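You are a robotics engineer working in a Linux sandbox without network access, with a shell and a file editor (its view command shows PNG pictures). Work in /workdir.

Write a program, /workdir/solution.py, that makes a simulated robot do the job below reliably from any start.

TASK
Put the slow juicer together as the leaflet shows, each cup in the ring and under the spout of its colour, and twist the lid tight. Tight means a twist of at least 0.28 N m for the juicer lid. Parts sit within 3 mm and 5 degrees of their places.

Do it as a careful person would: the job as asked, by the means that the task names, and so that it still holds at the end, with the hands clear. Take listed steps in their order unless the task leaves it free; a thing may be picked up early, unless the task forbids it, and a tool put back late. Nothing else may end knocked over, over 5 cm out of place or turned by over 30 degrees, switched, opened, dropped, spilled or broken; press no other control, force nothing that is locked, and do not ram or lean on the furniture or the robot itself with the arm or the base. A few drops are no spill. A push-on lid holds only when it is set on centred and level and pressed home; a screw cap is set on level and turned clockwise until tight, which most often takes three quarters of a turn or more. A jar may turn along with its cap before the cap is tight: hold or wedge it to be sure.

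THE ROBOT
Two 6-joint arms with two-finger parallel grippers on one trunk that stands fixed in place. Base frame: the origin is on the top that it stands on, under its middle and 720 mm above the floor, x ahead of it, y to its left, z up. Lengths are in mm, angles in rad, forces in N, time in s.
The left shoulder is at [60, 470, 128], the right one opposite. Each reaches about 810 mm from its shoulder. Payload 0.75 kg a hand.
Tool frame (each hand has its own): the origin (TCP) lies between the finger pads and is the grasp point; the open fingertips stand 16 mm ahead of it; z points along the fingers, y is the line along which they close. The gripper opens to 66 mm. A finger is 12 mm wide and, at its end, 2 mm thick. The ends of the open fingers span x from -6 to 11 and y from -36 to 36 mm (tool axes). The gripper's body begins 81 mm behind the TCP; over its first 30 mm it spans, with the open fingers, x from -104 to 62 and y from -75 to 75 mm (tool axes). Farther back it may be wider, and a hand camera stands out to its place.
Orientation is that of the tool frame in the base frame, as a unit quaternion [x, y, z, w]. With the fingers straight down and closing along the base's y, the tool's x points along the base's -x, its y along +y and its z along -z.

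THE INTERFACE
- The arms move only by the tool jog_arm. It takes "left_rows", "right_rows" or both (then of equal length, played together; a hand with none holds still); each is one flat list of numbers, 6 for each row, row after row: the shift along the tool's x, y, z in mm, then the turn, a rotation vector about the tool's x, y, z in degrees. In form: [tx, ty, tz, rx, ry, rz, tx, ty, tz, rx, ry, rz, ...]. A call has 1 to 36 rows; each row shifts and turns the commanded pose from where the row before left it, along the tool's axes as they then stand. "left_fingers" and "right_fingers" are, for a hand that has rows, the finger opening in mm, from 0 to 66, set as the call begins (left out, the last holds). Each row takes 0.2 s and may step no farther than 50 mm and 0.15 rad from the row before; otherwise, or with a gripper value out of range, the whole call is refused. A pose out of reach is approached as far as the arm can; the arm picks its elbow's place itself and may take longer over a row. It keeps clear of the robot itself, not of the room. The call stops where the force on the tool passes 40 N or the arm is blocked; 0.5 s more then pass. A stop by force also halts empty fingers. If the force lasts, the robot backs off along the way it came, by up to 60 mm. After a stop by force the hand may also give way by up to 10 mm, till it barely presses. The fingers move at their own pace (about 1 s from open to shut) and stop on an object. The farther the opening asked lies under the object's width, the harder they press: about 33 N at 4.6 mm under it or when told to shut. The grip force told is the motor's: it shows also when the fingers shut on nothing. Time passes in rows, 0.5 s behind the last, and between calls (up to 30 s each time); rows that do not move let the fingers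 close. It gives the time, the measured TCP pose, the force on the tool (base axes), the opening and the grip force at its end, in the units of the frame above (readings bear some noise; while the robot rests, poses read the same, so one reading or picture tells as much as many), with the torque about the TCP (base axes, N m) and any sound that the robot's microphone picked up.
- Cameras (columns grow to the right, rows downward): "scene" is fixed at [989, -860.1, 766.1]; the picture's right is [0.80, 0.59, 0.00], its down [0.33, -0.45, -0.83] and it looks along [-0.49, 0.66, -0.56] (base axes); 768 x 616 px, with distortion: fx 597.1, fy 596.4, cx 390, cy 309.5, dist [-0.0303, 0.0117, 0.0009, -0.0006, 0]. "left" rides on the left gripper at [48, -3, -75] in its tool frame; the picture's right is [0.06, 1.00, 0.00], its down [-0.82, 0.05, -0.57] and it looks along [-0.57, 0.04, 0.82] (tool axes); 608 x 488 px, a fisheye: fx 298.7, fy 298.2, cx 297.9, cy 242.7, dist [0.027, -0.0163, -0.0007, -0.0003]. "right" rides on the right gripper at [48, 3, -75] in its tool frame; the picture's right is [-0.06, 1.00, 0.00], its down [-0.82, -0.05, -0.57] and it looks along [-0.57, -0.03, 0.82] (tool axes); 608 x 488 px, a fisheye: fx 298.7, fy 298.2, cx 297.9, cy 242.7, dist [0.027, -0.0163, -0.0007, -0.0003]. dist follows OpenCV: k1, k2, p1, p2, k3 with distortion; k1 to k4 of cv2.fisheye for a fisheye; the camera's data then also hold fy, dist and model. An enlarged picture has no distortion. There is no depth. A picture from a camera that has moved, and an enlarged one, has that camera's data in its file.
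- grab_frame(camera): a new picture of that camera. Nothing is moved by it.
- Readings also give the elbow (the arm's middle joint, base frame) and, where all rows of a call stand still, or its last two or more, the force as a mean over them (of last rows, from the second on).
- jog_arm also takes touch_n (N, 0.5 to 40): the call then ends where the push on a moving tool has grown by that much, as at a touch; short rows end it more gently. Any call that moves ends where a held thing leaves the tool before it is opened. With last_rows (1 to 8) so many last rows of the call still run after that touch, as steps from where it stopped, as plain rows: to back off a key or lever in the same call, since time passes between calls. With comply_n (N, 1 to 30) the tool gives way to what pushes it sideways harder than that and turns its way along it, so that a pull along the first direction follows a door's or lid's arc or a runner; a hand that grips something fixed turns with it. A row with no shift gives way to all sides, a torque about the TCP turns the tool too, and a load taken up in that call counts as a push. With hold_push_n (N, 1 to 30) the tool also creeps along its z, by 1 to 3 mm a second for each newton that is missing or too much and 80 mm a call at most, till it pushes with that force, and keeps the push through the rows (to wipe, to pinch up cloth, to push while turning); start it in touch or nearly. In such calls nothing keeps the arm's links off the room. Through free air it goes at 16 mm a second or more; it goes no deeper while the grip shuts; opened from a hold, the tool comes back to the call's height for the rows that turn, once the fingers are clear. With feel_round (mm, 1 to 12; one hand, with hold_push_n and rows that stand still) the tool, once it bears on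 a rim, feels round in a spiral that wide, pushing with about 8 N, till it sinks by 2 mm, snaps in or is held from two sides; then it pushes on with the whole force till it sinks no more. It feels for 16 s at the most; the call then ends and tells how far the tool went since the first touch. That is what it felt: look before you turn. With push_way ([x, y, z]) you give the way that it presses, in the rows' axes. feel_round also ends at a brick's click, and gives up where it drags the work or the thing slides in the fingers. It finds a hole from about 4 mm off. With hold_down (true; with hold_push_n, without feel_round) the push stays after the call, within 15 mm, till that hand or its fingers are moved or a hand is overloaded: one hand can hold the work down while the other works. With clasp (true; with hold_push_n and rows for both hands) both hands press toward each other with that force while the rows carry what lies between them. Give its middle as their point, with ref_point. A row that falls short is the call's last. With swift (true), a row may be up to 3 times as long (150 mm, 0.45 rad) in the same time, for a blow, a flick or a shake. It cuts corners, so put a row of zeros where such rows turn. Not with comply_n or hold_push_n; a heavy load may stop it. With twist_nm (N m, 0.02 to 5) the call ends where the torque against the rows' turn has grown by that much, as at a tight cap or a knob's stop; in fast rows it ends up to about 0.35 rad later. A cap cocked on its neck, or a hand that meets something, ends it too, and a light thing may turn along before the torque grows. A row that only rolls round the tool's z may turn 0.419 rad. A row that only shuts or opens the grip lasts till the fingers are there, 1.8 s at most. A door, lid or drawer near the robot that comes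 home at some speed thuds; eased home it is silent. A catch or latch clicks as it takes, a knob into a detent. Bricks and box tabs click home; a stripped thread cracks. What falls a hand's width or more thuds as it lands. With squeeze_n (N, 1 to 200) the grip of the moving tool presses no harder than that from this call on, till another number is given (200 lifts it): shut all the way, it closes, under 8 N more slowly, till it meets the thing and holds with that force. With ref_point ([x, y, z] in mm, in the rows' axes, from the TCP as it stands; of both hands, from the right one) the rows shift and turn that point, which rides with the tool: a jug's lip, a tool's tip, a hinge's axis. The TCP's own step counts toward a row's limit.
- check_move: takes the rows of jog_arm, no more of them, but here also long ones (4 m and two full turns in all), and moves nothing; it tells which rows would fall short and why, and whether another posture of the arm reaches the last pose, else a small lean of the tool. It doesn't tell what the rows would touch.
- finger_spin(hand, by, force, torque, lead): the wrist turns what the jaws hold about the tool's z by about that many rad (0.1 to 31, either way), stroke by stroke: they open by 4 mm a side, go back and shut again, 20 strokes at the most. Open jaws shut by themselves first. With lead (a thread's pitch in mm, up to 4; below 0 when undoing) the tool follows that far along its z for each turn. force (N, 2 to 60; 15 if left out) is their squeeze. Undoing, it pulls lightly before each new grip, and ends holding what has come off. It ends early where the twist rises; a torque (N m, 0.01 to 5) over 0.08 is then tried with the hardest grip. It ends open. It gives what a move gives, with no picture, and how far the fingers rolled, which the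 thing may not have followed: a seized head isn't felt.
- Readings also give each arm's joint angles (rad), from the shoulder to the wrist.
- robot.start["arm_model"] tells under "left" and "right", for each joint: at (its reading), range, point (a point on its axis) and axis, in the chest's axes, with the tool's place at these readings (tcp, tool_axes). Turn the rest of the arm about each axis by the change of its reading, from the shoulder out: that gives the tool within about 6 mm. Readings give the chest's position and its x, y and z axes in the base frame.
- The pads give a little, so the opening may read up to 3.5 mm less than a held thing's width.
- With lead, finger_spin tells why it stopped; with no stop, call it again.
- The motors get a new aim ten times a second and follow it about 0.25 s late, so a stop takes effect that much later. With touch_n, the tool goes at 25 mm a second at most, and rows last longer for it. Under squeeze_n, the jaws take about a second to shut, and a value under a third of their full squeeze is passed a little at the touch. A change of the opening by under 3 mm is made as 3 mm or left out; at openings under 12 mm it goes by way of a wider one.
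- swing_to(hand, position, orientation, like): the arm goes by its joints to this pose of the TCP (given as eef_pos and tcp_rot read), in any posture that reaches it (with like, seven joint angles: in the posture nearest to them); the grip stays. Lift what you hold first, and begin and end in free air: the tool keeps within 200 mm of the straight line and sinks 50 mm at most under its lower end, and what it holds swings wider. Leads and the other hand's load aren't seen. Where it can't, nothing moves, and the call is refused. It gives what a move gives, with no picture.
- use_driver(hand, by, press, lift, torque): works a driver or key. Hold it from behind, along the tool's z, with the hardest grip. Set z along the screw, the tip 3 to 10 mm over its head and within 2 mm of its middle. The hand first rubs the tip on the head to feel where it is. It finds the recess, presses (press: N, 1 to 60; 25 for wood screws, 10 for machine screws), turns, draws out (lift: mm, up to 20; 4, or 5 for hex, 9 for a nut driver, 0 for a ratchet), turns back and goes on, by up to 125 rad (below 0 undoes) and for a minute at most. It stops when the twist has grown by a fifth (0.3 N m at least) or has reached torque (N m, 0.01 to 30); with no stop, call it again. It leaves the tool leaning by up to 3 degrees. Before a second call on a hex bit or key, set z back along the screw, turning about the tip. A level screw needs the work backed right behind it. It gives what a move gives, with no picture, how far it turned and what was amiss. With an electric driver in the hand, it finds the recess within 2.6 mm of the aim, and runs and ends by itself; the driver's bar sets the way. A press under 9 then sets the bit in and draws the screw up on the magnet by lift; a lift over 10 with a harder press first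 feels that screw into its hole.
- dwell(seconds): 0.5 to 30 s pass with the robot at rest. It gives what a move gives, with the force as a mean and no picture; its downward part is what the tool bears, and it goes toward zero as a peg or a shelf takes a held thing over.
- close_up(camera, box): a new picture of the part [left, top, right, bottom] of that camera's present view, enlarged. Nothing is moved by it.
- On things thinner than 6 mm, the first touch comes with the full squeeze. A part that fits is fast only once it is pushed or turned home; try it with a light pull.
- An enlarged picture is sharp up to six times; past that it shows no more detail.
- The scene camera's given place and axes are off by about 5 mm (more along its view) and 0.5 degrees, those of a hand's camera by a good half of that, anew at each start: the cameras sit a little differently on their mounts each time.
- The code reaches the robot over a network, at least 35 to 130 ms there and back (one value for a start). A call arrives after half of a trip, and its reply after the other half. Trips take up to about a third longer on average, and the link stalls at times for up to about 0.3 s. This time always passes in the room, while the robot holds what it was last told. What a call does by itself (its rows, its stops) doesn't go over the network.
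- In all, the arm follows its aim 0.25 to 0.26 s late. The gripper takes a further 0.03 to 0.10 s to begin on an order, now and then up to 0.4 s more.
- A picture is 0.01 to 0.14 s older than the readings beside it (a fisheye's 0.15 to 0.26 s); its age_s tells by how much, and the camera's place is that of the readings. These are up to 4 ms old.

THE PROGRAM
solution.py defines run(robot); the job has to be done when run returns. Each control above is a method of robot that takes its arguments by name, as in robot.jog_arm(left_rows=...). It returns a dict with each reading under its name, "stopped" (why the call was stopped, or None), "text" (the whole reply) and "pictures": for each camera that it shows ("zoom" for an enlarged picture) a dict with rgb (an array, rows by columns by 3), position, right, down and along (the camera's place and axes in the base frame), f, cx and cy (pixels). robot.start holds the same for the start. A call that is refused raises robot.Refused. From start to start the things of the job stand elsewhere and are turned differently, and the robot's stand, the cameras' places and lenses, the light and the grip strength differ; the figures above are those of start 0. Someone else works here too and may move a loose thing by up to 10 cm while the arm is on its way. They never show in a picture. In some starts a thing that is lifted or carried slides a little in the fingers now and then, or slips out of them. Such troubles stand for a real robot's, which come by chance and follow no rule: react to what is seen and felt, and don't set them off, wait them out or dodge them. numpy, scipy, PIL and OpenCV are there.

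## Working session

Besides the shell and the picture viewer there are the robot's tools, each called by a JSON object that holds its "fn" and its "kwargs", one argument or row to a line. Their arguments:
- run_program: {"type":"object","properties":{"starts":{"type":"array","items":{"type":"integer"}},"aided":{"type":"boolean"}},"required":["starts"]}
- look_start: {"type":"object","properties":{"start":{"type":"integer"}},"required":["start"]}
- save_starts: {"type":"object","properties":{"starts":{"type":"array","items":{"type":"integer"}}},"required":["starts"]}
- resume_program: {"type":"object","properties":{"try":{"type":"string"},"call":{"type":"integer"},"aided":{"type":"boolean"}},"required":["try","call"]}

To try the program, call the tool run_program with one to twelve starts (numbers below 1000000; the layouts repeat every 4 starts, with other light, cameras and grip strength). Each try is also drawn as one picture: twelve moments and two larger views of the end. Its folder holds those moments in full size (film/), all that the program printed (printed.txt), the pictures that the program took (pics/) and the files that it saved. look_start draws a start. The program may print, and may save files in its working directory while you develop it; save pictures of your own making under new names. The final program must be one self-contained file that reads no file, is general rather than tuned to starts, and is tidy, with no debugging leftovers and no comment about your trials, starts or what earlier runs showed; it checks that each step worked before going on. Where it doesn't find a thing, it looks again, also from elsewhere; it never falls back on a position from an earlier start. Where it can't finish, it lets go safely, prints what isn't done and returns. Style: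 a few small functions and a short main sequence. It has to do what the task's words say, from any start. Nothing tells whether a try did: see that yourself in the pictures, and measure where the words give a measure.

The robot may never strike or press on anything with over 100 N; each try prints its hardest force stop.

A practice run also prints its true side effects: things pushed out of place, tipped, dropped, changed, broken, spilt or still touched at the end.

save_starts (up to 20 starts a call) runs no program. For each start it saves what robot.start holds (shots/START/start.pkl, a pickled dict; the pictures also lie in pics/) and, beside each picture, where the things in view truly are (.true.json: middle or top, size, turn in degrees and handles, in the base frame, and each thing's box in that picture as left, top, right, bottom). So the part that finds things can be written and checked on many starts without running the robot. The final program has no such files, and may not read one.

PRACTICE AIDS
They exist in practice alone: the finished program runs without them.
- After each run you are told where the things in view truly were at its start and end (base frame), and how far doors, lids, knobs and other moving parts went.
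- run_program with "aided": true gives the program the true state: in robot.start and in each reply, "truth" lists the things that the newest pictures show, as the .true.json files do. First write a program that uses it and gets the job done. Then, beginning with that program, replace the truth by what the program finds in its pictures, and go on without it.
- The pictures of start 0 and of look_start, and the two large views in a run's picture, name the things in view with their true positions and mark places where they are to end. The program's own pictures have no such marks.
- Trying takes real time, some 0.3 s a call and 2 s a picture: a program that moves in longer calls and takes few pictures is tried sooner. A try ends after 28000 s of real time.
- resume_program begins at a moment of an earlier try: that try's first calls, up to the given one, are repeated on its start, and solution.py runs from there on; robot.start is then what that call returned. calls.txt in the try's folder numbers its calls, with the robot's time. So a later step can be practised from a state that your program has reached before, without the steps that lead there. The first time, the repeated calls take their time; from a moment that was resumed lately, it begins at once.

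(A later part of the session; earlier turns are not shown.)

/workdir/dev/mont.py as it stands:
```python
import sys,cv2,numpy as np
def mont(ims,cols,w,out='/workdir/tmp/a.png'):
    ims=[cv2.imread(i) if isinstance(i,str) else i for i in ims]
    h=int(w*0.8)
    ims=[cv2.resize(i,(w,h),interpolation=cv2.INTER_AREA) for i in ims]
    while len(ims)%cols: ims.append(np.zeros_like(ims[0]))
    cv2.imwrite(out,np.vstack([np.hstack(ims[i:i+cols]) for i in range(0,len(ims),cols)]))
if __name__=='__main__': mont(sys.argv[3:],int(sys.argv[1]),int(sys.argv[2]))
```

```bash
cd /workdir; cat dev/p1_geo.py dev/p2_shape.py dev/p3_parts.py
```

```text
"""Assemble the slow juicer: cups, drum, strainer, auger, lid (twisted tight), pusher.

Lengths are in mm.  A pose is a 4 x 4 matrix; a part's origin is the middle of its foot, z up.
The arms' readings are too rough for the fits, so every grasp and placement is steered by
fitting edge models of the parts to enlarged pictures of the scene camera and the hand cameras.
"""
import cv2
import numpy as np
from scipy.spatial import ConvexHull
from scipy.spatial.transform import Rotation

UP = np.array([0.0, 0.0, 1.0])
DEG = np.pi / 180


# ---------------------------------------------------------------- poses

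def pose(p=(0, 0, 0), turn=(0, 0, 0)):
    T = np.eye(4)
    T[:3, :3] = Rotation.from_rotvec(turn).as_matrix()
    T[:3, 3] = p
    return T


def about(point, turn, shift=(0, 0, 0)):
    """The motion that turns about a point and then shifts."""
    return pose(np.add(point, shift), turn) @ pose(-np.asarray(point, float))


def apply(T, points):
    return np.asarray(points, float) @ T[:3, :3].T + T[:3, 3]


def inv(T):
    return np.linalg.inv(T)


def norm(v):
    return np.linalg.norm(v, axis=-1)


def unit(v):
    return v / np.maximum(norm(v)[..., None], 1e-9)


def rotvec(T):
    return Rotation.from_matrix(T[:3, :3]).as_rotvec()


def heading(v):
    return np.arctan2(v[1], v[0])


def wrap(angle):
    return (angle + np.pi) % (2 * np.pi) - np.pi


def lean(T):
    return np.arccos(np.clip(T[2, 2], -1, 1))


# ---------------------------------------------------------------- shapes

class Shape:
    """Edges to look for (points, tangents, cone sides) and the solids that hide edges.

    `bulk` lists the (radius, height) of cylinders that enclose it, the widest first.  A shape is
    `handed` if its turn about z matters; `orange` and `grey` are spots of those colours."""

    def __init__(self, *bulk, handed=False):
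        self.bulk, self.handed = bulk, handed
        self.radius = bulk[0][0] if bulk else 0
        self.points, self.tangents = np.zeros((0, 3)), np.zeros((0, 3))
        self.sides, self.cones, self.hulls = [], [], []
        self.orange, self.grey = np.zeros((0, 3)), np.zeros((0, 3))

    def path(self, corners, spacing=3.0):
        corners = np.asarray(corners, float)
        run = np.r_[0, np.cumsum(norm(np.diff(corners, axis=0)))]
        count = max(int(run[-1] / spacing), 1)
        at = (np.arange(count) + 0.5) * run[-1] / count
        leg = np.searchsorted(run, at) - 1
        along = unit(corners[leg + 1] - corners[leg])
        self.points = np.r_[self.points, corners[leg] + along * (at - run[leg])[:, None]]
        self.tangents = np.r_[self.tangents, along]
        return self

    def circles(self, *circles, x=0.0, span=(0, 360)):
        for r, z in circles:
            self.path(ring(r, z, x, 200, span), np.clip(r / 8, 1.5, 4))
        return self

    def walls(self, *profile):
        """Turned surfaces whose outline is an edge."""
        self.sides += [(*a, *b) for a, b in zip(profile, profile[1:])]
        return self

    def solid(self, *profile):
        """Turned surfaces that can't be seen through."""
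        self.cones += [(*a, *b) for a, b in zip(profile, profile[1:])]
        return self

    def block(self, corners):
        self.hulls.append(ConvexHull(corners).equations)
        return self

    def edges(self, eye):
        """Edge points and their tangents, as seen from a point in the shape's frame."""
        points, tangents = [self.points], [self.tangents]
        for r0, z0, r1, z1 in self.sides:
            cos = (r0 + (r1 - r0) / (z1 - z0) * (eye[2] - z0)) / max(norm(eye[:2]), 1e-6)
            if abs(cos) >= 1:
                continue
            count = max(int(abs(z1 - z0) / 2.5), 1)
            share = (np.arange(count)[:, None] + 0.5) / count
            for a in heading(eye) + np.array([1, -1]) * np.arccos(cos):
                low = np.array([r0 * np.cos(a), r0 * np.sin(a), z0])
                high = np.array([r1 * np.cos(a), r1 * np.sin(a), z1])
                points.append(low + share * (high - low))
                tangents.append(np.tile(unit(high - low), (count, 1)))
        return np.concatenate(points), np.concatenate(tangents)

    def hides(self, points, eye):
        """Which of the points lie behind the shape's solids (all in the shape's frame)."""
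        far = norm(eye - points)
        ray = unit(eye - points)
        hidden = np.zeros(len(points), bool)
        with np.errstate(divide="ignore", invalid="ignore"):
            for r0, z0, r1, z1 in self.cones:
                if z0 == z1:
                    t = (z0 - points[:, 2]) / ray[:, 2]
                    r = norm(points[:, :2] + t[:, None] * ray[:, :2])
                    hidden |= (t > 1) & (t < far) & ((r - r0) * (r - r1) < 0)
                    continue
                slope = (r1 - r0) / (z1 - z0)
                r, grow = r0 + slope * (points[:, 2] - z0), slope * ray[:, 2]
                a = (ray[:, :2] ** 2).sum(1) - grow ** 2
                b = (ray[:, :2] * points[:, :2]).sum(1) - r * grow
                root = np.sqrt(b * b - a * ((points[:, :2] ** 2).sum(1) - r * r))
                for t in ((-b - root) / a, (-b + root) / a):
                    z = points[:, 2] + t * ray[:, 2]
                    hidden |= (t > 1) & (t < far) & ((z - z0) * (z - z1) < 0)
            for faces in self.hulls:
                rate = ray @ faces[:, :3].T + 1e-12
                t = -(points @ faces[:, :3].T + faces[:, 3]) / rate
                enter = np.where(rate < 0, t, 1).max(1)
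                leave = np.where(rate > 0, t, np.inf).min(1)
                hidden |= np.maximum(enter, 1) < np.minimum(leave, far)
        return hidden


class Body:
    def __init__(self, shape, T=None, name=""):
        self.shape, self.T, self.name = shape, T, name


def box(x, y, z):
    return np.array([(a, b, c) for a in x for b in y for c in z], float)


def ring(r, z, x=0.0, count=24, span=(0, 360)):
    a = np.linspace(*span, count) * DEG
    return np.c_[x + r * np.cos(a), r * np.sin(a), z + 0 * a]


RING_X = 108.0          # the orange ring and spout lie along -x, the grey ones along +x
BOARD_Z = 8.0


def cup_shape(colour):
    shape = (Shape((29, 95)).circles((24.6, 0), (29, 95), (26.9, 95)).walls((25.6, 1), (29, 95))
             .solid((0, 0), (24.6, 0), (25.5, 1), (28.9, 95)))
    setattr(shape, colour, np.r_[ring(26.5, 25), ring(27.5, 50), ring(28.5, 75), ring(26, 85)])
    return shape


def drum_shape():
    shape = (Shape((62, 85), handed=True)
             .circles((60.5, 0), (61.9, 85), (58.9, 85), (14.8, 14), (10.4, 14), (16.2, 4.4))
             .walls((61.9, 3), (61.9, 85)).solid((16, 4), (16, 11), (14.6, 14), (10.4, 14)))
    for way in (1, -1):
        shape.block(box((62 * way, 103 * way), (-9.6, 9.6), (4, 18)))
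        shape.path(box([103 * way], (-7.4, 7.4), (6.2, 15.8))[[0, 1, 3, 2, 0]], 2)
        for _, y, z in box([0], (-9.8, 9.8), (4, 18)):
            shape.path(box((62 * way, 103 * way), [y], [z]), 2)
    shape.grey = box(range(68, 100, 5), (-4, 4), [19])
    shape.orange = shape.grey * [-1, 1, 1]
    return shape


def strainer_shape():
    return (Shape((58, 75)).circles((58, 75), (51, 75), (58, 66), (51, 66), (29.6, 0), (30, 8))
            .walls((30.5, 9), (52.3, 66))
            .solid((17, 0), (29.6, 0), (30, 8), (52.2, 66), (58, 66), (58, 75), (51, 75), (51, 66)))


def auger_shape():
    return (Shape((40, 61), (9, 82)).circles((9, 82), (9, 61.3), (36.2, 58.3)).walls((9, 61.3), (9, 82))
            .solid((0, 0), (18, 0), (36.2, 58.3), (9, 61.3), (9, 82), (0, 82)))


def lid_shape():
    return (Shape((66.5, 31), (25, 86))
            .circles((66.4, 0.9), (66.4, 12.9), (24.5, 85.6), (20.6, 85.6), (24.5, 30.9))
            .walls((24.5, 31), (24.5, 85)).walls((66.4, 1), (66.4, 12))
            .solid((66.3, 0.9), (66.3, 12.9)))


def pusher_shape():
    return (Shape((27, 58), (16, 84)).circles((19.4, 0.7), (27, 53.6), (26.8, 57.6), (15.5, 83.3), (15.9, 73.1))
            .walls((19.6, 2), (19.6, 53)).walls((11, 60), (11, 72)).walls((16, 74), (16, 82))
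            .solid((0, 0), (19.4, 0.7), (19.5, 53.6), (27, 53.6), (26.8, 57.6), (11, 58), (11, 73.1),
                   (15.9, 73.1), (15.5, 83.3), (0, 83.3)))


def motor_shape():
    shape = (Shape((69, 134), (8, 173), handed=True).circles((66.1, 11.2), (68.5, 111.8), (67.8, 124.1))
             .walls((66.2, 12), (68.4, 111)).walls((6.8, 126), (6.8, 168))
             .solid((66, 11.2), (68.3, 111.8), (67.7, 124), (0, 124)))
    for span in ((11.5, 168.5), (191.5, 348.5)):
        shape.circles((63.35, 133.7), (67.75, 133.7), span=span)
    for x in (-RING_X, RING_X):
        shape.circles((31.1, 17.1), (27.5, 17.1), x=x)
    corner = ring(50, 11.3, 92, 7, (0, 90)) + [0, 19, 0]
    half = np.r_[corner, corner[::-1] * [-1, 1, 1]]
    shape.path(np.r_[half, half * [-1, -1, 1], half[:1]], 5)
    shape.orange, shape.grey = ring(29.3, 17, -RING_X), ring(29.3, 17, RING_X)
    return shape


def finger_edges(width):
    """The fingers' outline as their own camera sees it (tool frame)."""
    shape, y = Shape(), width / 2
    for side in ([1, 1, 1], [1, -1, 1]):
        shape.path(np.array([(9.1, y - 0.25, 16), (-0.5, y - 0.25, 16), (-19.4, y + 4.8, -40)]) * side, 1.2)
        shape.path(np.array([(9.1, y + 1.4, 16), (17.2, y + 16.7, -22)]) * side, 1.2)
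    return shape


def gripper_blocks(width):
    """Corners of convex blocks that make up a gripper (tool frame); the fingers come first."""
    y = width / 2
    finger = np.r_[box((-2, 10), (y, y + 2), [16]), box((-15, 18), (y + 2, y + 18), [-22]),
                   box((-26, 24), (y + 4, y + 38), [-48]), box((-30, 28), (y + 4, y + 42), [-81])]
    return [finger, finger * [1, -1, 1], box((-30, 35), (-75, 75), (-111, -81)),
            box((-104, -30), (-25, 25), (-125, -81)), box((35, 62), (-20, 20), (-111, -81)),
            box((-35, 35), (-40, 40), (-230, -111))]


SHAPES = {"motor": motor_shape(), "strainer": strainer_shape(), "lid": lid_shape(),
          "drum": drum_shape(), "juice cup": cup_shape("orange"), "pulp cup": cup_shape("grey"),
          "pusher": pusher_shape(), "auger": auger_shape()}
```

```bash
cd /workdir; cat dev/p4_fit.py dev/p5_find.py
```

```text
# ---------------------------------------------------------------- pictures and model fitting

class View:
    """A picture with its camera's lens and pose (x right, y down, z along)."""

    def __init__(self, picture, correction=np.eye(4)):
        told = np.eye(4)
        axes = np.column_stack([picture[k] for k in ("right", "down", "along")])
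        told[:3, :3] = Rotation.from_matrix(axes).as_matrix()
        told[:3, 3] = picture["position"]
        self.T, self.told = correction @ told, told
        self.focal = np.array([picture["f"], picture.get("fy", picture["f"])])
        self.middle = np.array([picture["cx"], picture["cy"]])
        self.model, self.dist = picture.get("model"), picture.get("dist")
        self.rgb = np.asarray(picture["rgb"])
        self.size = np.array(self.rgb.shape[1::-1])
        self.blurs = {}

    def project(self, points):
        p = (np.asarray(points, float) - self.T[:3, 3]) @ self.T[:3, :3]
        if self.model == "fisheye":
            off = np.arctan2(norm(p[..., :2]), p[..., 2])
            bent = np.minimum(off, 1.5) ** 2
            flat = unit(p[..., :2]) * (off * np.polyval([*self.dist[::-1], 1], bent))[..., None]
            return self.middle + self.focal * flat
        flat = p[..., :2] / np.maximum(p[..., 2:], 1e-3)
        if self.dist is not None:
            k1, k2, p1, p2, k3 = self.dist
            x, y = flat[..., 0], flat[..., 1]
            rr = np.minimum(x * x + y * y, 2)
            skew = np.stack([2 * p1 * x * y + p2 * (rr + 2 * x * x),
                             p1 * (rr + 2 * y * y) + 2 * p2 * x * y], -1)
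            flat = flat * np.polyval([k3, k2, k1, 1], rr)[..., None] + skew
        return self.middle + self.focal * flat

    def shows(self, pixels, margin=4):
        inside = ((pixels > margin) & (pixels < self.size - 1 - margin)).all(-1)
        if self.model == "fisheye":
            inside &= norm((pixels - self.middle) / self.focal) < 1.08
        return inside

    def sample(self, pixels, blur):
        """Colours at an array (a, b, 2) of pixels, on a scale that brings out dark edges."""
        level = 2 ** (round(2 * np.log2(blur)) / 2)
        if level not in self.blurs:
            tone = np.log(self.rgb.astype(np.float32) + 40)
            self.blurs[level] = cv2.GaussianBlur(tone, (0, 0), level)
        return cv2.remap(self.blurs[level], pixels.astype(np.float32), None, cv2.INTER_LINEAR,
                         borderMode=cv2.BORDER_REPLICATE)


def visible_edges(view, body, others):
    """The body's edge points that the view shows: places, pixels and normals in the picture."""
    eye = view.T[:3, 3]
    points, tangents = body.shape.edges(apply(inv(body.T), eye))
    points, tangents = apply(body.T, points), tangents @ body.T[:3, :3].T
    keep = view.shows(view.project(points))
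    for other in others:
        if keep.any():
            back = inv(other.T)
            keep[keep] = ~other.shape.hides(apply(back, points[keep]), apply(back, eye))
    points, tangents = points[keep], tangents[keep]
    pixels = view.project(points)
    along = unit(view.project(points + 0.1 * tangents) - pixels)
    return points, pixels, along[:, ::-1] * [1, -1]


TICKS = np.arange(-16, 17)


def edge_profiles(view, pixels, normals, step):
    """Edge strength (0 to 1) at TICKS steps across each edge point."""
    across = pixels[:, None] + normals[:, None] * step * np.arange(-17, 18)[:, None]
    along = (normals[:, ::-1] * [1, -1])[:, None] * max(step, 1.5)
    colour = sum(view.sample(across + k * along, max(0.7 * step, 0.7)) for k in (-1, 0, 1)) / 3
    rise = norm(colour[:, 2:] - colour[:, :-2]) * max(1, 1 / step)
    return rise / (rise + 0.08)


class Freedom:
    """Views and bodies that may move as one: by `shift` mm, and by `turn` degrees about a pivot."""

    def __init__(self, members, pivot, shift, turn):
        self.members, self.pivot = members, np.array(pivot, float)
        self.spread = np.r_[np.ones(3) * shift, np.ones(3) * turn * DEG]
        self.moved = np.zeros(6)

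    def slopes(self, view, body, points, push):
        sign = (body in self.members) - (view in self.members)
        return sign * np.c_[push, np.cross(points - self.pivot, push)] * self.spread

    def move(self, amount):
        step = amount * self.spread
        for member in self.members:
            member.T = about(self.pivot, step[3:], step[:3]) @ member.T
        self.pivot = self.pivot + step[:3]
        self.moved += amount


def measure(views, bodies, others, freedoms, reach):
    """For all visible edge points: profile, its slopes by the freedoms (in ticks), and owner."""
    profiles, slopes, owners = [np.zeros((0, len(TICKS)))], [np.zeros((0, 6 * len(freedoms)))], []
    for v, view in enumerate(views):
        for b, body in enumerate(bodies):
            points, pixels, normals = visible_edges(view, body, bodies + others)
            if len(points) < 3:
                continue
            push = np.stack([((view.project(points + 0.1 * axis) - pixels) * normals).sum(1) / 0.1
                             for axis in np.eye(3)], 1)
            step = max(reach * np.median(norm(push)) / TICKS[-1], 0.5)
            profiles.append(edge_profiles(view, pixels, normals, step))
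            slopes.append(np.hstack([f.slopes(view, body, points, push / step) for f in freedoms]))
            owners += [(v, b)] * len(points)
    return np.concatenate(profiles), np.concatenate(slopes), np.array(owners).reshape(-1, 2)


def peaks(profiles):
    """Place (in ticks) and strength of each profile's local maxima; strength is 0 elsewhere."""
    low, mid, high = profiles[:, :-2], profiles[:, 1:-1], profiles[:, 2:]
    top = (mid > low) & (mid >= high) & (mid > 0.2)
    place = TICKS[1:-1] + top * 0.5 * (high - low) / np.maximum(2 * mid - low - high, 1e-6)
    return place, top * mid


def search(profiles, slopes, moved, rng):
    """The best of many random moves, drawn ever closer round the best ones so far."""
    worth = profiles - profiles.mean(1, keepdims=True)
    pick = rng.permutation(len(worth))[:500]
    worth, slopes = np.pad(worth[pick], ((0, 0), (1, 1))), slopes[pick]
    count = slopes.shape[1]
    cover = np.linalg.inv(np.eye(count) + slopes.T @ slopes / len(slopes) / 90)
    best = np.zeros(count)
    for draws in (3000, 1000, 1000, 1000, 1000):
        tries = best + rng.standard_normal((draws, count)) @ np.linalg.cholesky(cover).T
        tries[0] = best
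        ticks = np.clip(np.rint(tries @ slopes.T).astype(int) + TICKS[-1] + 1, 0, len(TICKS) + 1)
        score = worth[np.arange(len(worth)), ticks].mean(1) - 0.002 * ((tries + moved) ** 2).sum(1)
        elite = tries[np.argsort(-score)[:25]]
        best = elite[0]
        cover = 0.6 * (elite - best).T @ (elite - best) / len(elite) + 0.1 * cover
    return best


def settle(profiles, slopes, moved, start, widths):
    """Least squares on the edges near the model, in a window that narrows."""
    place, strength = peaks(profiles)
    amount, matrix = start, np.eye(len(start))
    for width in widths:
        miss = place - (slopes @ amount)[:, None]
        share = strength ** 2 * np.exp(-0.5 * (miss / width) ** 2)
        share /= share.sum(1, keepdims=True) + 0.1
        weight = share.sum(1) / (3 * width) ** 2
        matrix = np.eye(len(amount)) + slopes.T @ (slopes * weight[:, None])
        pull = slopes.T @ (share * miss).sum(1) / (3 * width) ** 2
        amount = amount + np.linalg.solve(matrix, pull - moved - amount)
    return amount, matrix


def fit(views, bodies, others, freedoms, reach):
    """Move the freedoms till the bodies' edges lie on the pictures', from up to `reach` mm off.

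    `others` only hide edges.  Returns how well each body matches in each view (0 to 1, nan if
    it is out of sight)."""
    rng = np.random.default_rng(0)
    reaches = [reach / 2 ** k for k in range(6) if reach / 2 ** k > 2.5] + [2.0, 2.0]
    for reach in reaches:
        profiles, slopes, owners = measure(views, bodies, others, freedoms, reach)
        if len(profiles) < 10:
            return np.full((len(views), len(bodies)), np.nan)
        moved = np.concatenate([f.moved for f in freedoms])
        start = search(profiles, slopes, moved, rng) if reach > 2.5 else 0 * moved
        amount, _ = settle(profiles, slopes, moved, start, (2, 2, 1.5, 1.5, 1.2, 1.2))
        for freedom, part in zip(freedoms, amount.reshape(-1, 6)):
            freedom.move(part)
    place, strength = peaks(profiles)
    hit = (strength * (abs(place - (slopes @ amount)[:, None]) < 2)).max(1) > 0.25
    match = np.full((len(views), len(bodies)), np.nan)
    for owner in np.unique(owners, axis=0):
        mine = (owners == owner).all(1)
        if mine.sum() >= 12:
            match[tuple(owner)] = hit[mine].mean()
    return match


# ---------------------------------------------------------------- searching a picture for a part

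def edge_maps(view, blur):
    """Edge strength across each of 8 directions, less what all directions have in common."""
    tone = cv2.GaussianBlur(np.log(view.rgb.astype(np.float32) + 40), (0, 0), blur)
    du, dv = (cv2.Sobel(tone, -1, *order) * blur / 4 for order in ((1, 0), (0, 1)))
    rises = [norm(du * np.cos(a) + dv * np.sin(a)) for a in np.arange(8, dtype="f") * np.pi / 8]
    maps = [np.maximum(rise - rises[k - 4], 0) for k, rise in enumerate(rises)]
    maps = [m / (m + 0.08) for m in maps]
    return np.array([cv2.dilate(m, np.ones((2 * round(blur) + 1,) * 2)) -
                     cv2.GaussianBlur(m, (0, 0), 6 * blur) for m in maps])


def lookup(view, table, points, *lead):
    """The entries of a picture-shaped table at the points' pixels; 0 outside the picture."""
    pixels = view.project(points)
    u, v = np.moveaxis(np.clip(np.rint(pixels), 0, view.size - 1).astype(int), -1, 0)
    return table[(*lead, v, u)] * view.shows(pixels, 1)


def colour_score(view, body, shifts, others=()):
    """How well the body's orange and grey spots agree with the picture (-1 to 1), per shift."""
    red, blue = view.rgb[..., 0].astype(float), view.rgb[..., 2].astype(float)
    warmth = np.clip(((red - blue) / (red + blue + 20) - 0.22) * 5, -1, 1)
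    spots = apply(body.T, np.r_[body.shape.orange, body.shape.grey])
    signs = np.r_[np.ones(len(body.shape.orange)), -np.ones(len(body.shape.grey))]
    for other in [body, *others]:
        back = inv(other.T)
        signs *= ~other.shape.hides(apply(back, spots), apply(back, view.T[:3, 3]))
    return lookup(view, warmth, spots + shifts[:, None]) @ signs / max(abs(signs).sum(), 1)


def scores(view, maps, body, shifts):
    """How well the body's edges match the picture when it is shifted by each of the shifts."""
    points, _, normals = visible_edges(view, body, [body])
    if len(points) < 20:
        return np.zeros(len(shifts))
    some = slice(None, None, len(points) // 150 + 1)
    bins = np.rint(np.arctan2(normals[some, 1], normals[some, 0]) * 8 / np.pi).astype(int) % 8
    return lookup(view, maps, points[some] + shifts[:, None], bins).mean(1)


def candidates(view, name, area, z, count):
    """The likeliest upright poses of a part with its foot at height z in ((x0, x1), (y0, y1))."""
    shape = SHAPES[name]
    middle = np.r_[np.mean(area, axis=1), z]
    pixel = norm(middle - view.T[:3, 3]) / view.focal[0]
    maps = edge_maps(view, max(0.7, 1.1 / pixel))
    tile = box(np.arange(-39, 40, 3), np.arange(-39, 40, 3), [0])
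    fine = box(np.arange(-3, 4, 1.5), np.arange(-3, 4, 1.5), [0])
    centres = box(*(np.arange(low + 39, high + 40, 81) for low, high in area), [z])
    places = (centres[:, None] + tile).reshape(-1, 3)
    rough = np.concatenate([scores(view, maps, Body(shape, pose(c)), tile) for c in centres])
    found = []
    for _ in range(3 * count):
        place = places[rough.argmax()]
        rough[norm(places - place) < 12] = -1
        options = []
        for yaw in np.arange(0, 360, 5 if shape.handed else 360) * DEG:
            body = Body(shape, pose(place, yaw * UP))
            score = scores(view, maps, body, fine)
            options.append((score.max(), pose(place + fine[score.argmax()], yaw * UP)))
        score, T = max(options, key=lambda option: option[0])
        tints = [(colour_score(view, Body(shape, turned), np.zeros((1, 3)))[0], turned)
                 for turned in (T, T @ pose(turn=np.pi * UP))]
        tint, T = max(tints, key=lambda option: option[0])
        found.append((score + 0.1 * tint, T))
    return [T for _, T in sorted(found, key=lambda option: -option[0])[:count]]
```

```bash
cd /workdir; cat dev/p6_arm.py dev/p7_world.py
```

```text
# ---------------------------------------------------------------- arms

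PAD = np.array([3.0, 0.0, 4.0])                              # middle of the pads, in the tool frame
PLAY = np.array([0.014, 0.04, 0.035, 0.01, 0.015, 0.01])     # how far friction holds each joint back


class Trouble(Exception):
    """A step did not work out."""


def tool_pose(point, azimuth, tilt):
    """Pads at a point and closing level; the fingers lean from straight down towards `azimuth`."""
    return pose(point, azimuth * UP) @ pose(turn=(0, np.pi - tilt, 0)) @ pose(-PAD)


def raised(T, height):
    return pose(height * UP) @ T


def distance(a, b):
    """How far apart two poses are; a degree counts as 5 mm."""
    return max(norm(b[:3, 3] - a[:3, 3]), norm(rotvec(inv(a) @ b)) / DEG * 5)


def eased(count):
    share = np.arange(1, count + 1) / count
    return 0.4 * share + 0.3 * (1 - np.cos(np.pi * share))


def straight(a, b, pace):
    """Poses from a to b, about `pace` mm apart."""
    turn, shift = rotvec(b @ inv(a)), b[:3, 3] - a[:3, 3]
    return [about(a[:3, 3], s * turn, s * shift) @ a for s in eased(int(distance(a, b) / pace) + 1)]


class Arm:
    """One arm.  `aim` is the commanded pose, `read` the pose that the motors tell, and `tool` the
    true pose as far as the pictures have shown it."""

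    def __init__(self, robot, side):
        self.robot, self.side = robot, side
        model = robot.start["arm_model"][side]
        shoulder, elbow, wrist = np.array(model["point"])[[1, 3, 5]]
        self.shoulder = shoulder + robot.start["chest position"]
        self.upper, self.fore = norm(elbow - shoulder), norm(wrist - elbow)
        self.hand = norm(model["tcp"] - wrist)
        ahead = (elbow - shoulder)[:2] @ unit((wrist - shoulder)[:2])
        self.crook = np.arctan2(ahead, (elbow - shoulder)[2]) - model["at"][1]
        self.limits = np.delete(model["range"], 2, axis=0)
        self.error, self.seen, self.held, self.in_hand = np.eye(4), np.eye(4), None, None
        self.take(robot.start)
        self.aim = self.read.copy()
        self.camera = inv(self.read) @ View(robot.start["pictures"][side]).T

    def take(self, reply):
        turn = Rotation.from_quat(reply[self.side + "_tcp_rot"]).as_rotvec()
        self.read = pose(reply[self.side + "_eef_pos"], turn)
        self.width = reply[self.side + "_width"]
        self.force = np.array(reply[self.side + "_contact_force"])
        self.torque = np.array(reply[self.side + "_ft_torque"])
        if self.held:
            self.held.T = self.tool @ self.in_hand

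    @property
    def tool(self):
        return self.read @ self.error

    @property
    def doubt(self):
        """By how many mm `tool` may be off: it grows with the way gone since the last look."""
        return min(0.5 + 0.03 * distance(self.seen, self.read), 6)

    def forward(self, q):
        waist = Rotation.from_rotvec(q[0] * UP)
        fore = waist * Rotation.from_rotvec((0, q[1] + q[2], 0))
        hand = fore * Rotation.from_euler("ZYZ", q[3:])
        upper = waist * Rotation.from_rotvec((0, q[1] + self.crook, 0))
        reach = upper.apply(self.upper * UP) + fore.apply(self.fore * UP) + hand.apply(self.hand * UP)
        return pose(self.shoulder + reach, hand.as_rotvec())

    def wrist(self, T):
        return T[:3, 3] - self.hand * T[:3, 2] - self.shoulder

    def joints(self, T):
        """Joint angles for a tool pose; the wrist always bends the same way, so it never flips."""
        wrist = self.wrist(T)
        span = min(norm(wrist), self.upper + self.fore - 0.01)
        rise, bend = (np.arccos(np.clip((a * a + span * span - b * b) / (2 * a * span), -1, 1))
                      for a, b in ((self.upper, self.fore), (self.fore, self.upper)))
        line = np.arctan2(norm(wrist[:2]), wrist[2])
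        R = Rotation.from_euler("ZY", (heading(wrist), line + bend)).as_matrix().T @ T[:3, :3]
        return np.array([heading(wrist), line - rise - self.crook, rise + bend + self.crook,
                         heading(R[:, 2]), lean(R), np.arctan2(R[2, 1], -R[2, 0])])

    def strain(self, T):
        """How awkward a tool pose is: 0 if easy, 1 or more at the edge of the reach."""
        q = self.joints(T)
        stretch = (norm(self.wrist(T)) - self.upper - self.fore + 70) / 45
        margin = np.minimum(q - self.limits[:, 0], self.limits[:, 1] - q).min()
        return max(0, stretch) ** 2 + max(0, 1.6 - margin / 0.3) ** 2 + max(0, 2 - q[4] / 0.25) ** 2

    def reaches(self, T):
        q = self.joints(T)
        return (norm(self.wrist(T)) < self.upper + self.fore - 2
                and (q > self.limits[:, 0]).all() and (q < self.limits[:, 1]).all())

    def play(self, aims, fingers=None, may_stop=False, **options):
        """Run through commanded poses; returns why the arm stopped early, if it may."""
        if not all(map(self.reaches, aims)):
            raise Trouble(f"a place is out of the {self.side} arm's reach")
        if fingers is not None:
            options[self.side + "_fingers"] = float(fingers)
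        for first in range(0, len(aims), 36):
            poses = [self.aim, *aims[first:first + 36]]
            steps = [inv(a) @ b for a, b in zip(poses, poses[1:])]
            rows = np.ravel([np.r_[step[:3, 3], rotvec(step) / DEG] for step in steps])
            reply = self.robot.jog_arm(**{self.side + "_rows": rows.round(4).tolist()}, **options)
            self.take(reply)
            self.aim = self.read.copy() if reply["stopped"] else poses[-1]
            if reply["stopped"] and not may_stop:
                raise Trouble(reply["stopped"])
            if reply["stopped"]:
                return reply["stopped"]
        return None

    def aim_for(self, goal):
        """The command that takes the tool to a true pose, if the arm's errors stay as they are."""
        lag = self.joints(self.aim) - self.joints(self.read)
        T = goal @ inv(self.error)
        if distance(self.read, T) > 60:
            return self.forward(self.joints(T) + np.clip(lag, -0.03, 0.03) * [0, 1, 0.5, 0, 0.5, 0])
        return T @ inv(self.read) @ self.aim

    def shift(self, shift, pace=15):
        self.play(straight(self.aim, pose(shift) @ self.aim, pace))

    def grip(self, width, **options):
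        self.play([self.aim] * 2, width, **options)

    def sweep(self, a, b, pace):
        """Poses from a to b with all joints turning evenly."""
        first = self.joints(a)
        turn = self.joints(b) - first
        coarse = [self.forward(first + s * turn) for s in np.linspace(0, 1, 9)]
        count = 8 * max(distance(p, q) for p, q in zip(coarse, coarse[1:])) / pace
        return [self.forward(first + s * turn) for s in eased(int(count) + 1)]

    def arrive(self, goal, tolerance, tries=4):
        """Come to a true pose from a little above, with every joint's friction taken up the way it
        turns on a descent.  Friction then leaves the same error each time, so it can be aimed off."""
        for _ in range(tries):
            aim = self.aim_for(goal)
            q = self.joints(aim)
            down = self.joints(raised(aim, -6)) - q
            back = down + PLAY * np.where(abs(down) > 0.001, np.sign(down), -1)
            approach = [self.forward(q - back * share ** 1.5) for share in np.linspace(1, 0, 8)]
            self.play(straight(self.aim, approach[0], 12) + approach)
            miss = (self.tool - goal)[:3, 3]
            note("  arrive", self.side, miss, rotvec(self.tool @ inv(goal)) / DEG)  #DBG
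            if norm(miss[:2]) < tolerance and abs(miss[2]) < 3 * tolerance:
                break

    def lower(self, depth, stride, press=4):
        """Go down by `depth`, or till something has held the tool up over `press` mm of command."""
        floor, stalled, start = self.read[2, 3] - depth, 0, self.read
        while self.read[2, 3] > floor + 0.7 and stalled < press:
            height = self.read[2, 3]
            step = min(stride, 0.7 * (height - floor) + 0.8)
            self.shift(-step * UP, 3)
            gone = height - self.read[2, 3]
            stalled = stalled + step - gone if gone < 0.5 * step else 0
            note("  lower", step, gone, (self.read - start)[:3, 3], self.force, self.torque)  #DBG


# ---------------------------------------------------------------- keeping track of the room

WORK_AREA = ((250, 730), (-640, 640))
GOOD_MATCH = 0.5


def outline(body):
    """Points that enclose a part."""
    return apply(body.T, np.concatenate([ring(r, z) for r, top in body.shape.bulk for z in (0, top)]))


def hand_points(width):
    """Points all over a gripper (tool frame)."""
    return np.concatenate([((block[:, None] + block) / 2)[np.triu_indices(len(block))][::3]
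                           for block in gripper_blocks(width)] + gripper_blocks(width))


class World:
    """The arms, the parts and the scene camera, in one frame that the pictures keep true."""

    def __init__(self, robot):
        self.robot, self.parts, self.mounted = robot, {}, []
        self.arms = [Arm(robot, side) for side in ("left", "right")]
        self.scene = View(robot.start["pictures"]["scene"])
        self.lenses = {arm: View(robot.start["pictures"][arm.side]) for arm in self.arms}

    def other(self, arm):
        return self.arms[arm is self.arms[0]]

    def picture(self, camera):
        return self.robot.grab_frame(camera=camera)["pictures"][camera]

    def close_up(self, camera, view, points, margin=12):
        """An enlarged picture of the points and `margin` mm round them."""
        pixels = view.project(points)
        low, high = pixels.min(0), pixels.max(0)
        spare = margin * view.focal[0] / norm(points.mean(0) - view.T[:3, 3])
        half = view.size * np.clip((((high - low) / 2 + spare) / view.size).max(), 1 / 12, 0.499)
        middle = np.clip((low + high) / 2, half, view.size - half)
        corners = [int(value) for value in (*(middle - half), *(middle + half))]
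        zoom = View(self.robot.close_up(camera=camera, box=corners)["pictures"]["zoom"])
        zoom.T = view.T.copy()
        return zoom

    def hand_view(self, arm, points=None):
        """What a hand's camera sees now: all of it, or the points enlarged."""
        view = View(self.picture(arm.side)) if points is None else self.lenses[arm]
        view.T = arm.tool @ arm.camera
        return view if points is None else self.close_up(arm.side, view, points)

    def gripper(self, arm):
        shape = Shape()
        for corners in gripper_blocks(arm.width):
            shape.block(corners)
        return Body(shape, arm.tool)

    def besides(self, *bodies):
        """Everything that may hide the bodies."""
        return [part for part in self.parts.values() if part not in bodies] + [
            self.gripper(arm) for arm in self.arms]

    def clearance(self, points, ignore=()):
        """The least gap between the points and the table, the parts and the leaflet's stand."""
        x, y, z = points.T
        gaps = [z - BOARD_Z, np.maximum(abs(y) - 240, np.maximum(z - 270, (x + 0.7 * z - 300) / 1.2))]
        for part in self.parts.values():
            if part not in ignore:
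                p = apply(inv(part.T), points)
                gaps += [np.maximum(norm(p[:, :2]) - r, p[:, 2] - top) for r, top in part.shape.bulk]
        return np.min(gaps)

    def confirm(self, name, T):
        """Fit a part near an upright pose in an enlarged picture; returns match, body and view."""
        body = Body(SHAPES[name], T, name)
        view = self.close_up("scene", self.scene, apply(T, np.r_[body.shape.points, ring(body.shape.radius, 0)]))
        others = self.besides(self.parts.get(name))
        free = Freedom([body], T[:3, 3], (5, 5, 6), (0, 0, 3 * body.shape.handed))
        match = np.nan_to_num(fit([view], [body], others, [free], 12)[0, 0])
        wrong_colour = colour_score(view, body, np.zeros((1, 3)), others)[0] < -0.1
        return 0 if wrong_colour else match, body, view

    def search_for(self, name, view, area, z):
        """The part and its enlarged picture, from the best place in the area that bears it out."""
        best = (GOOD_MATCH, None, None)
        for T in candidates(view, name, area, z, 6):
            if all(norm((T - other.T)[:2, 3]) > SHAPES[name].radius + other.shape.radius - 15
                   for other in self.parts.values() if other.name != name):
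                best = max(best, self.confirm(name, T), key=lambda option: option[0])
            if best[0] > 0.65:
                break
        return best[1:]

    def survey(self):
        """Find all parts; their known sizes and heights then set the scene camera right."""
        self.scene, views, floors = View(self.picture("scene")), [], []
        for name in SHAPES:
            floors.append(0 if name == "motor" else BOARD_Z)
            part, view = self.search_for(name, self.scene, WORK_AREA, floors[-1])
            if part is None:
                raise Trouble(f"the {name} was not found")
            self.parts[name] = part
            views.append(view)
        parts = list(self.parts.values())
        rise = np.median([floor - part.T[2, 3] for floor, part in zip(floors, parts)])
        for thing in [self.scene, *views, *parts]:
            thing.T = raised(thing.T, rise)
        for floor, part in zip(floors, parts):
            ray = part.T[:3, 3] - self.scene.T[:3, 3]
            part.T = pose(ray * (floor - part.T[2, 3]) / ray[2]) @ part.T
        freedoms = [Freedom([part], part.T[:3, 3], (3, 3, 0), (0, 0, part.shape.handed))
                    for part in parts]
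        freedoms.append(Freedom([self.scene, *views], self.scene.T[:3, 3], 5, 0.5))
        fit(views, parts, self.besides(*parts), freedoms, 2)

    def calibrate(self, arm):
        """Learn where the hand's camera sits, from the open fingers in its picture."""
        view = self.hand_view(arm)
        fingers = Body(finger_edges(arm.width), arm.tool)
        free = Freedom([view], view.T[:3, 3], 3.5, 0.2)
        match = fit([view], [fingers], [], [free], 14)[0, 0]
        note("mount", arm.side, match, free.moved * free.spread)  #DBG
        if match > 0.7:
            arm.camera = inv(fingers.T) @ view.T

    def look(self, views, bodies, freedoms=(), reach=6):
        """Set the hands' poses right from their views (a dict by arm, the scene's under None),
        and move the freedoms with them.  Returns each body's match in each view."""
        arms = [arm for arm in views if arm]
        hands = {arm: self.gripper(arm) for arm in self.arms}
        others = [part for part in self.parts.values() if part not in bodies] + list(hands.values())
        rides = [Freedom([views[arm], hands[arm], *[arm.held] * bool(arm.held)],
                         apply(arm.tool, -40 * UP), arm.doubt, 0.45 * arm.doubt) for arm in arms]
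        doubt = max([arm.doubt for arm in arms], default=0)
        if doubt > 1.2:
            fit(list(views.values()), bodies, others, rides, 7 * doubt)
        match = fit(list(views.values()), bodies, others, rides + list(freedoms), reach)
        for arm in arms:
            arm.error, arm.seen = inv(arm.read) @ hands[arm].T, arm.read
        for arm in self.arms:
            if arm.held:
                arm.in_hand = inv(arm.tool) @ arm.held.T
        show(self, views, bodies, others, match, rides, freedoms)  #DBG
        return match

    def travel(self, arm, goal):
        """Take a hand to a pose, rising first as far as it has to to pass over everything."""
        points = hand_points(arm.width)
        if arm.held:
            points = np.r_[points, apply(inv(arm.tool), outline(arm.held))]
        start, end, routes = arm.tool, goal, []
        for level in np.arange(0, 200, 20) + min(start[2, 3], end[2, 3]):
            a, b = (raised(T, max(0, level - T[2, 3])) for T in (start, end))
            if arm.strain(a) < 9 and arm.strain(b) < 2.5 or not routes:
                gap = min(self.clearance(apply(T, points), [arm.held]) for T in [a, *arm.sweep(a, b, 30)])
                routes.append((min(gap, 28), -level, a, b))
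                if gap >= 28:
                    break
        gap, _, a, b = max(routes, key=lambda route: route[:2])
        note("travel", arm.side, "gap", gap, "up", a[2, 3] - start[2, 3], b[2, 3] - end[2, 3], "q", arm.joints(goal), arm.strain(goal))  #DBG
        pace = 18 if arm.held else 28
        first, last = raised(arm.aim, a[2, 3] - start[2, 3]), arm.aim_for(b)
        arm.play(straight(arm.aim, first, pace) + arm.sweep(first, last, pace)
                 + straight(last, raised(last, end[2, 3] - b[2, 3]), pace))

    def park(self, arm):
        self.travel(arm, tool_pose(arm.shoulder + [250, 0, 200], 0, 10 * DEG))
```

```bash
cd /workdir; cat dev/p8_job.py dev/m1.py dev/dbg.py dev/lib.py
```

```text
# ---------------------------------------------------------------- the job

class Step:
    """How a part goes on.  It sits on the part `base`, at `seat` in that one's frame.  The pads take
    it at `hold` (radius, height), opened to `opening`, leaning by one of `tilts`.  It is brought in
    `over` mm above its seat and lined up at each of `checks` (height, tolerance)."""

    def __init__(self, name, base, seat, hold, opening, tilts, over, checks):
        self.name, self.base, self.seat, self.hold = name, base, np.array(seat, float), hold
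        self.opening, self.tilts, self.over, self.checks = opening, tilts, over, checks


STEPS = [
    Step("juice cup", "motor", (-RING_X, 0, 11.3), (0, 70), 66, (30, 40, 50), 45, [(14, 0.9)]),
    Step("pulp cup", "motor", (RING_X, 0, 11.3), (0, 70), 66, (30, 40, 50), 45, [(14, 0.9)]),
    Step("drum", "motor", (0, 0, 124.1), (60.4, 74), 28, (45, 52, 60), 80, [(58, 1.2), (17, 0.7)]),
    Step("strainer", "drum", (0, 0, 4), (54.5, 80), 26, (55, 62), 110, [(95, 2.5), (23, 0.5)]),
    Step("auger", "motor", (0, 0, 138), (0, 77.5), 50, (45, 50, 55), 100, [(85, 2.5), (43, 0.5)]),
    Step("lid", "drum", (0, 0, 75.5), (0, 64), 66, (60, 70), 52, [(18, 0.5)]),
    Step("pusher", "lid", (0, 0, 32), (0, 78), 60, (65, 72, 80), 85, [(62, 0.5)]),
]


def grasp_pose(step, T, azimuth, tilt, side):
    """The tool's pose on a part that stands at T; a rim is taken to the left or right of its middle."""
    radius, height = step.hold
    across = side * radius * np.array([-np.sin(azimuth), np.cos(azimuth), 0])
    return tool_pose(T[:3, 3] + across + height * UP, azimuth, tilt)


def seat_pose(world, step):
    base = world.parts[step.base].T
    return pose(apply(base, step.seat), heading(base[:, 0]) * UP)


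def grasp_cost(world, arm, step, T, rise, *grasp):
    """How awkward and how cramped it is to hold a part at T and `rise` mm higher."""
    tool = grasp_pose(step, T, *grasp)
    gap = world.clearance(apply(tool, hand_points(step.opening)),
                          [world.parts[step.name], *world.mounted[3:]])
    skew = wrap(grasp[0] - heading(T[:3, 3] - arm.shoulder))
    return arm.strain(tool) + arm.strain(raised(tool, rise)) + max(0, 2 - gap / 12) ** 2 + 0.3 * skew ** 2


def plan(world, step):
    """The best arm, grasp and turn on the way for a step: (cost, arm, azimuth, tilt, side, turn)."""
    part, seat, options = world.parts[step.name], seat_pose(world, step), []
    turn = wrap(heading(seat[:, 0]) - heading(part.T[:, 0]))
    arm = min(world.arms, key=lambda arm: norm(part.T[:3, 3] - arm.shoulder))
    picks = heading(part.T[:3, 3] - arm.shoulder) + np.arange(-70, 71, 10) * DEG
    puts = picks + turn if part.shape.handed else (
        heading(seat[:3, 3] - arm.shoulder) + np.arange(-70, 71, 10) * DEG)
    for tilt in np.array(step.tilts) * DEG:
        for side in (1, -1) if step.hold[0] else (1,):
            ends = [np.array([(grasp_cost(world, arm, step, T, rise, azimuth, tilt, side),
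                               arm.joints(grasp_pose(step, T, azimuth, tilt, side))[3])
                              for azimuth in azimuths])
                    for T, rise, azimuths in ((part.T, 100, picks), (seat, step.over, puts))]
            costs = ends[0][:, :1] + ends[1][:, 0] + 0.2 * (ends[0][:, 1:] - ends[1][:, 1]) ** 2
            if part.shape.handed:
                costs += 1e6 * (1 - np.eye(len(picks)))
            i, j = np.unravel_index(costs.argmin(), costs.shape)
            options.append((costs[i, j] + 0.5 * (tilt - step.tilts[0] * DEG), arm, picks[i], tilt, side, puts[j]))
    return min(options, key=lambda option: option[0])


def look_at_loose(world, arm, part, with_scene=False):
    """Measure a standing part and the hand against each other; tells whether it is still there."""
    views = {arm: world.hand_view(arm)}
    if with_scene:
        views[None] = world.close_up("scene", world.scene, outline(part))
    bodies = [part] + [other for other in world.parts.values() if other is not part]
    free = Freedom([part], part.T[:3, 3], (2, 2, 0.3), (0, 0, part.shape.handed))
    return np.nanmin(np.r_[world.look(views, bodies, [free])[:, 0], 1]) > 0.4


def pick(world, step, arm, *grasp):
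    part = world.parts[step.name]
    drop = part.shape.bulk[-1][1] - step.hold[1] + 26
    back = pose(-35 * np.array([np.cos(grasp[0]), np.sin(grasp[0]), -0.6]))
    world.travel(arm, back @ raised(grasp_pose(step, part.T, *grasp), drop))
    arm.grip(step.opening)
    for tolerance in (3, 1):
        if not look_at_loose(world, arm, part, tolerance == 3):
            raise Trouble(f"the {part.name} is not where it was")
        arm.arrive(raised(grasp_pose(step, part.T, *grasp), drop), tolerance)
    arm.lower(arm.tool[2, 3] - grasp_pose(step, part.T, *grasp)[2, 3], 15)
    if not look_at_loose(world, arm, part):
        raise Trouble(f"the {part.name} is not where it was")
    miss = inv(grasp_pose(step, part.T, *grasp)) @ arm.tool
    note("grasp miss", miss[:3, 3], rotvec(miss) / DEG)  #DBG
    arm.grip(0)
    note("width", arm.width)  #DBG
    arm.held, arm.in_hand = part, inv(arm.tool) @ part.T
    arm.shift(35 * UP, 6)
    slide = Freedom([part], apply(arm.tool, PAD), 2, 4)
    world.look({arm: world.hand_view(arm), None: world.close_up("scene", world.scene, outline(part))},
               [part] + [other for other in world.parts.values() if other is not part], [slide], 14)


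def watch(world, arm, point):
    """Put a free hand where its camera has a clear view of what goes on just above a point."""
    azimuth = heading(point - arm.shoulder)
    place = point - 175 * np.array([np.cos(azimuth), np.sin(azimuth), 0]) + 115 * UP
    arm.grip(66)
    world.travel(arm, min((tool_pose(place, azimuth + skew * DEG, 50 * DEG) for skew in (-20, 0, 20)), key=arm.strain))
    world.look({arm: world.hand_view(arm)}, [part for part in world.parts.values() if part is not world.other(arm).held])


def look_at_stack(world, arm, part, helper, slack=1.0):
    """Measure a part against what has been put together, in all cameras that can see it."""
    base = world.mounted[-1] if helper else world.parts["motor"]
    views = {arm: world.hand_view(arm), None: world.close_up("scene", world.scene, np.r_[outline(part), outline(base)[outline(base)[:, 2] > 50]])}
    if helper:
        views[helper] = world.hand_view(helper, np.r_[outline(part), outline(base)[outline(base)[:, 2] > 50]])
    freedoms = [Freedom([part], apply(arm.tool, PAD), slack, 1.5 * slack), Freedom([views[None]], part.T[:3, 3], 1, 0)]
    return world.look(views, [part, *world.mounted], freedoms, 7 * slack)


def place(world, step, arm, azimuth):
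    part, helper = arm.held, None
    seat = seat_pose(world, step)
    if not step.seat[0]:
        helper = world.other(arm)
        watch(world, helper, seat[:3, 3] + step.checks[-1][0] * UP)

    def goal(height):
        seat = raised(seat_pose(world, step), height)
        tool = seat @ inv(arm.in_hand)
        turn = 0 if part.shape.handed else azimuth - heading(tool[:, 2])
        return about(seat[:3, 3], turn * UP) @ tool

    outward = seat[:3, 0] * np.sign(step.seat[0]) * 25
    world.travel(arm, pose(outward) @ goal(step.over))
    look_at_stack(world, arm, part, helper, 2)
    arm.arrive(pose(outward / 2) @ goal(step.over - 10), 3)
    for height, tolerance in step.checks:
        arm.lower(arm.tool[2, 3] - goal(height)[2, 3], 15)
        for _ in range(4):
            look_at_stack(world, arm, part, helper)
            miss = inv(raised(seat_pose(world, step), height)) @ part.T
            note("MISS", part.name, height, miss[:3, 3], rotvec(miss) / DEG * [1, 1, part.shape.handed], lean(miss) / DEG)  #DBG
            if norm(miss[:2, 3]) < 1.3 * tolerance and lean(miss) < 1.5 * DEG:
                break
            arm.arrive(goal(height), tolerance)
    arm.lower(arm.tool[2, 3] - goal(-3)[2, 3], 4)
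    look_at_stack(world, arm, part, helper)
    miss = inv(seat_pose(world, step)) @ part.T
    note("SEAT", part.name, miss[:3, 3], rotvec(miss) / DEG * [1, 1, part.shape.handed], lean(miss) / DEG)  #DBG
    arm.held = None
    arm.grip(step.opening)
    arm.shift((part.shape.bulk[-1][1] - step.hold[1] + 35) * UP, 6)
    part.T = pose(part.T[:3, 3] * [1, 1, 0] + seat[2, 3] * UP, heading(part.T[:, 0]) * UP)
    look_at_stack(world, arm, part, helper, 2)
    miss = inv(seat_pose(world, step)) @ part.T
    note("DONE", part.name, miss[:3, 3], rotvec(miss) / DEG * [1, 1, part.shape.handed], lean(miss) / DEG)  #DBG
    world.mounted.append(part)


def run(robot):
    world = World(robot)
    for arm in world.arms:
        world.park(arm)
        world.calibrate(arm)
    world.survey()
    world.mounted.append(world.parts["motor"])
    for arm in world.arms:
        world.look({arm: world.hand_view(arm)}, list(world.parts.values()))
    for step in STEPS:
        checkpoint(world, step.name)
        cost, arm, azimuth, tilt, side, final = plan(world, step)
        note("PLAN", step.name, cost, arm.side, azimuth / DEG, tilt / DEG, side, final / DEG)
        pick(world, step, arm, azimuth, tilt, side)
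        place(world, step, arm, final)
    checkpoint(world, "end")
    for arm in world.arms:
        world.park(arm)


# ---- development only
import pickle, time, os, traceback
np.set_printoptions(precision=1,suppress=True,linewidth=220)
_LOG=[None]; _REC=[]; _ROB=[None]
def note(*a):
    if _LOG[0] is None: _LOG[0]=open('log.txt','w')
    r=_ROB[0]
    print(f"[{r.n if r else 0}|{r.t if r else 0:.0f}]",*[f"{x:.2f}" if isinstance(x,(float,np.floating)) else x for x in a],file=_LOG[0],flush=True)
def show(world,views,bodies,others,match,rides,freedoms):
    r=_ROB[0]; ims=[]
    for v in views.values():
        im=cv2.cvtColor(v.rgb,cv2.COLOR_RGB2BGR); k=640/im.shape[1]; im=cv2.resize(im,(640,512),interpolation=cv2.INTER_AREA)
        for i,b in enumerate(bodies):
            for p in (visible_edges(v,b,list(bodies)+list(others))[1]+.5)*k-.5: cv2.circle(im,(int(p[0]*16),int(p[1]*16)),14,(255,0,255) if i==0 else (0,255,0),-1,cv2.LINE_AA,4)
        ims.append(im)
    cv2.putText(ims[0],str(r.n),(5,25),0,0.9,(0,255,255),2)
    cv2.imwrite(f'look{r.n:04d}.jpg',np.hstack(ims),[1,88])
    b=bodies[0]; t=r.truth.get(b.name); m=r.truth.get('motor')
    pc=lambda x:'--' if np.isnan(x) else f'{x*99:.0f}'
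    note(' look',b.name,'|'.join((a.side[0] if a else 's')+':'+','.join(pc(x) for x in row if not np.isnan(x) or x is row[0]) for a,row in zip(views,match)),'first',[pc(x) for x in match[:,0]],
         *[np.r_[(f.moved*f.spread)[:3],(f.moved*f.spread)[3:]/DEG] for f in [*rides,*freedoms][:4]],
         *(['est',apply(b.T,[0,0,b.shape.bulk[-1][1]/2])[:2]-world.parts['motor'].T[:2,3],round(b.T[2,3],1),round(lean(b.T)/DEG,1),'TRUE',np.subtract(t['centre'][:2],m['centre'][:2]),t['foot_top_z'][0],t.get('tilt')] if t and m else []))
def checkpoint(world,tag):
    r=_ROB[0]; note('CHECKPOINT',tag,r.n)
    st=dict(parts={n:p.T for n,p in world.parts.items()},mounted=[p.name for p in world.mounted],scene=world.scene.T,
            arms=[{k:v for k,v in vars(a).items() if k not in('robot','held')}|{'held':a.held and a.held.name} for a in world.arms])
    pickle.dump(st,open(f'state{r.n:04d}.pkl','wb'))
class Spy:
    def __init__(s,r): s.r=r; s.start=r.start; s.Refused=r.Refused; s.n=0; s.t=0; s.truth={}; s.keep('start',{},r.start)
    def keep(s,k,a,o):
        s.t=o.get('time_s',s.t)
        for t in o.get('truth') or []: s.truth[t['name'].replace('juicer ','')]=t
        _REC.append((k,a,{x:({c:{y:z for y,z in p.items() if y!='rgb'} for c,p in v.items()} if x=='pictures' else v) for x,v in o.items()}))
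    def __getattr__(s,k):
        def f(**a):
            o=getattr(s.r,k)(**a); s.n+=1; s.keep(k,a,o)
            if o.get('stopped'): note('STOPPED',o['stopped'])
            extra=[l for l in o['text'].split('\n') if l and not l.startswith(('left_','right_','chest','time_s','left joints','right joints','taken','truth','stops so far')) and 'times; it has' not in l and l!=o.get('stopped')]
            if extra: note('TEXT',str(extra)[:400])
            return o
        return f
_run=run
def run(robot):
    _ROB[0]=Spy(robot)
    try: _run(_ROB[0])
    except Exception as e: note('EXC',traceback.format_exc()); print('EXC',repr(e)[:150])
    finally: pickle.dump(_REC,open('rec.pkl','wb')); note('cpu',time.process_time())
import glob,pickle,sys,time,json
sys.path.insert(0,'/workdir/dev')
for f in sorted(glob.glob('/workdir/dev/p[1-8]*.py')): exec(compile(open(f).read(),f,'exec'))
from mont import mont
def note(*a): print(*[f"{x:.2f}" if isinstance(x,(float,np.floating)) else x for x in a])
def show(*a): pass
np.set_printoptions(precision=2,suppress=True,linewidth=200)
def overlay(view,bodies,others=(),crop=None,col=(0,255,0),scale=1):
    im=cv2.cvtColor(view.rgb,cv2.COLOR_RGB2BGR).copy()
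    if scale!=1: im=cv2.resize(im,None,fx=scale,fy=scale,interpolation=cv2.INTER_CUBIC)
    allp=[]
    for b in bodies:
        _,px,_=visible_edges(view,b,list(bodies)+list(others)); px=(px+.5)*scale-.5; allp.append(px)
        for p in px: cv2.circle(im,(int(round(p[0]*16)),int(round(p[1]*16))),16,col,-1,cv2.LINE_AA,4)
    if crop:
        p=np.concatenate(allp); c=(p.min(0)+p.max(0))/2; h=max((np.ptp(p[:,0]))/1.25,np.ptp(p[:,1]))/2*crop
        s=614/(2*h)
        im=cv2.warpAffine(im,np.array([[s,0,384-s*c[0]],[0,s,307-s*c[1]]]),(768,614),flags=cv2.INTER_LINEAR)
    return im
def nm(t): return t['name'].replace('juicer ','')
def truth_pose(t): return pose([*t['centre'][:2],t['foot_top_z'][0]],UP*t['yaw']*DEG)
```

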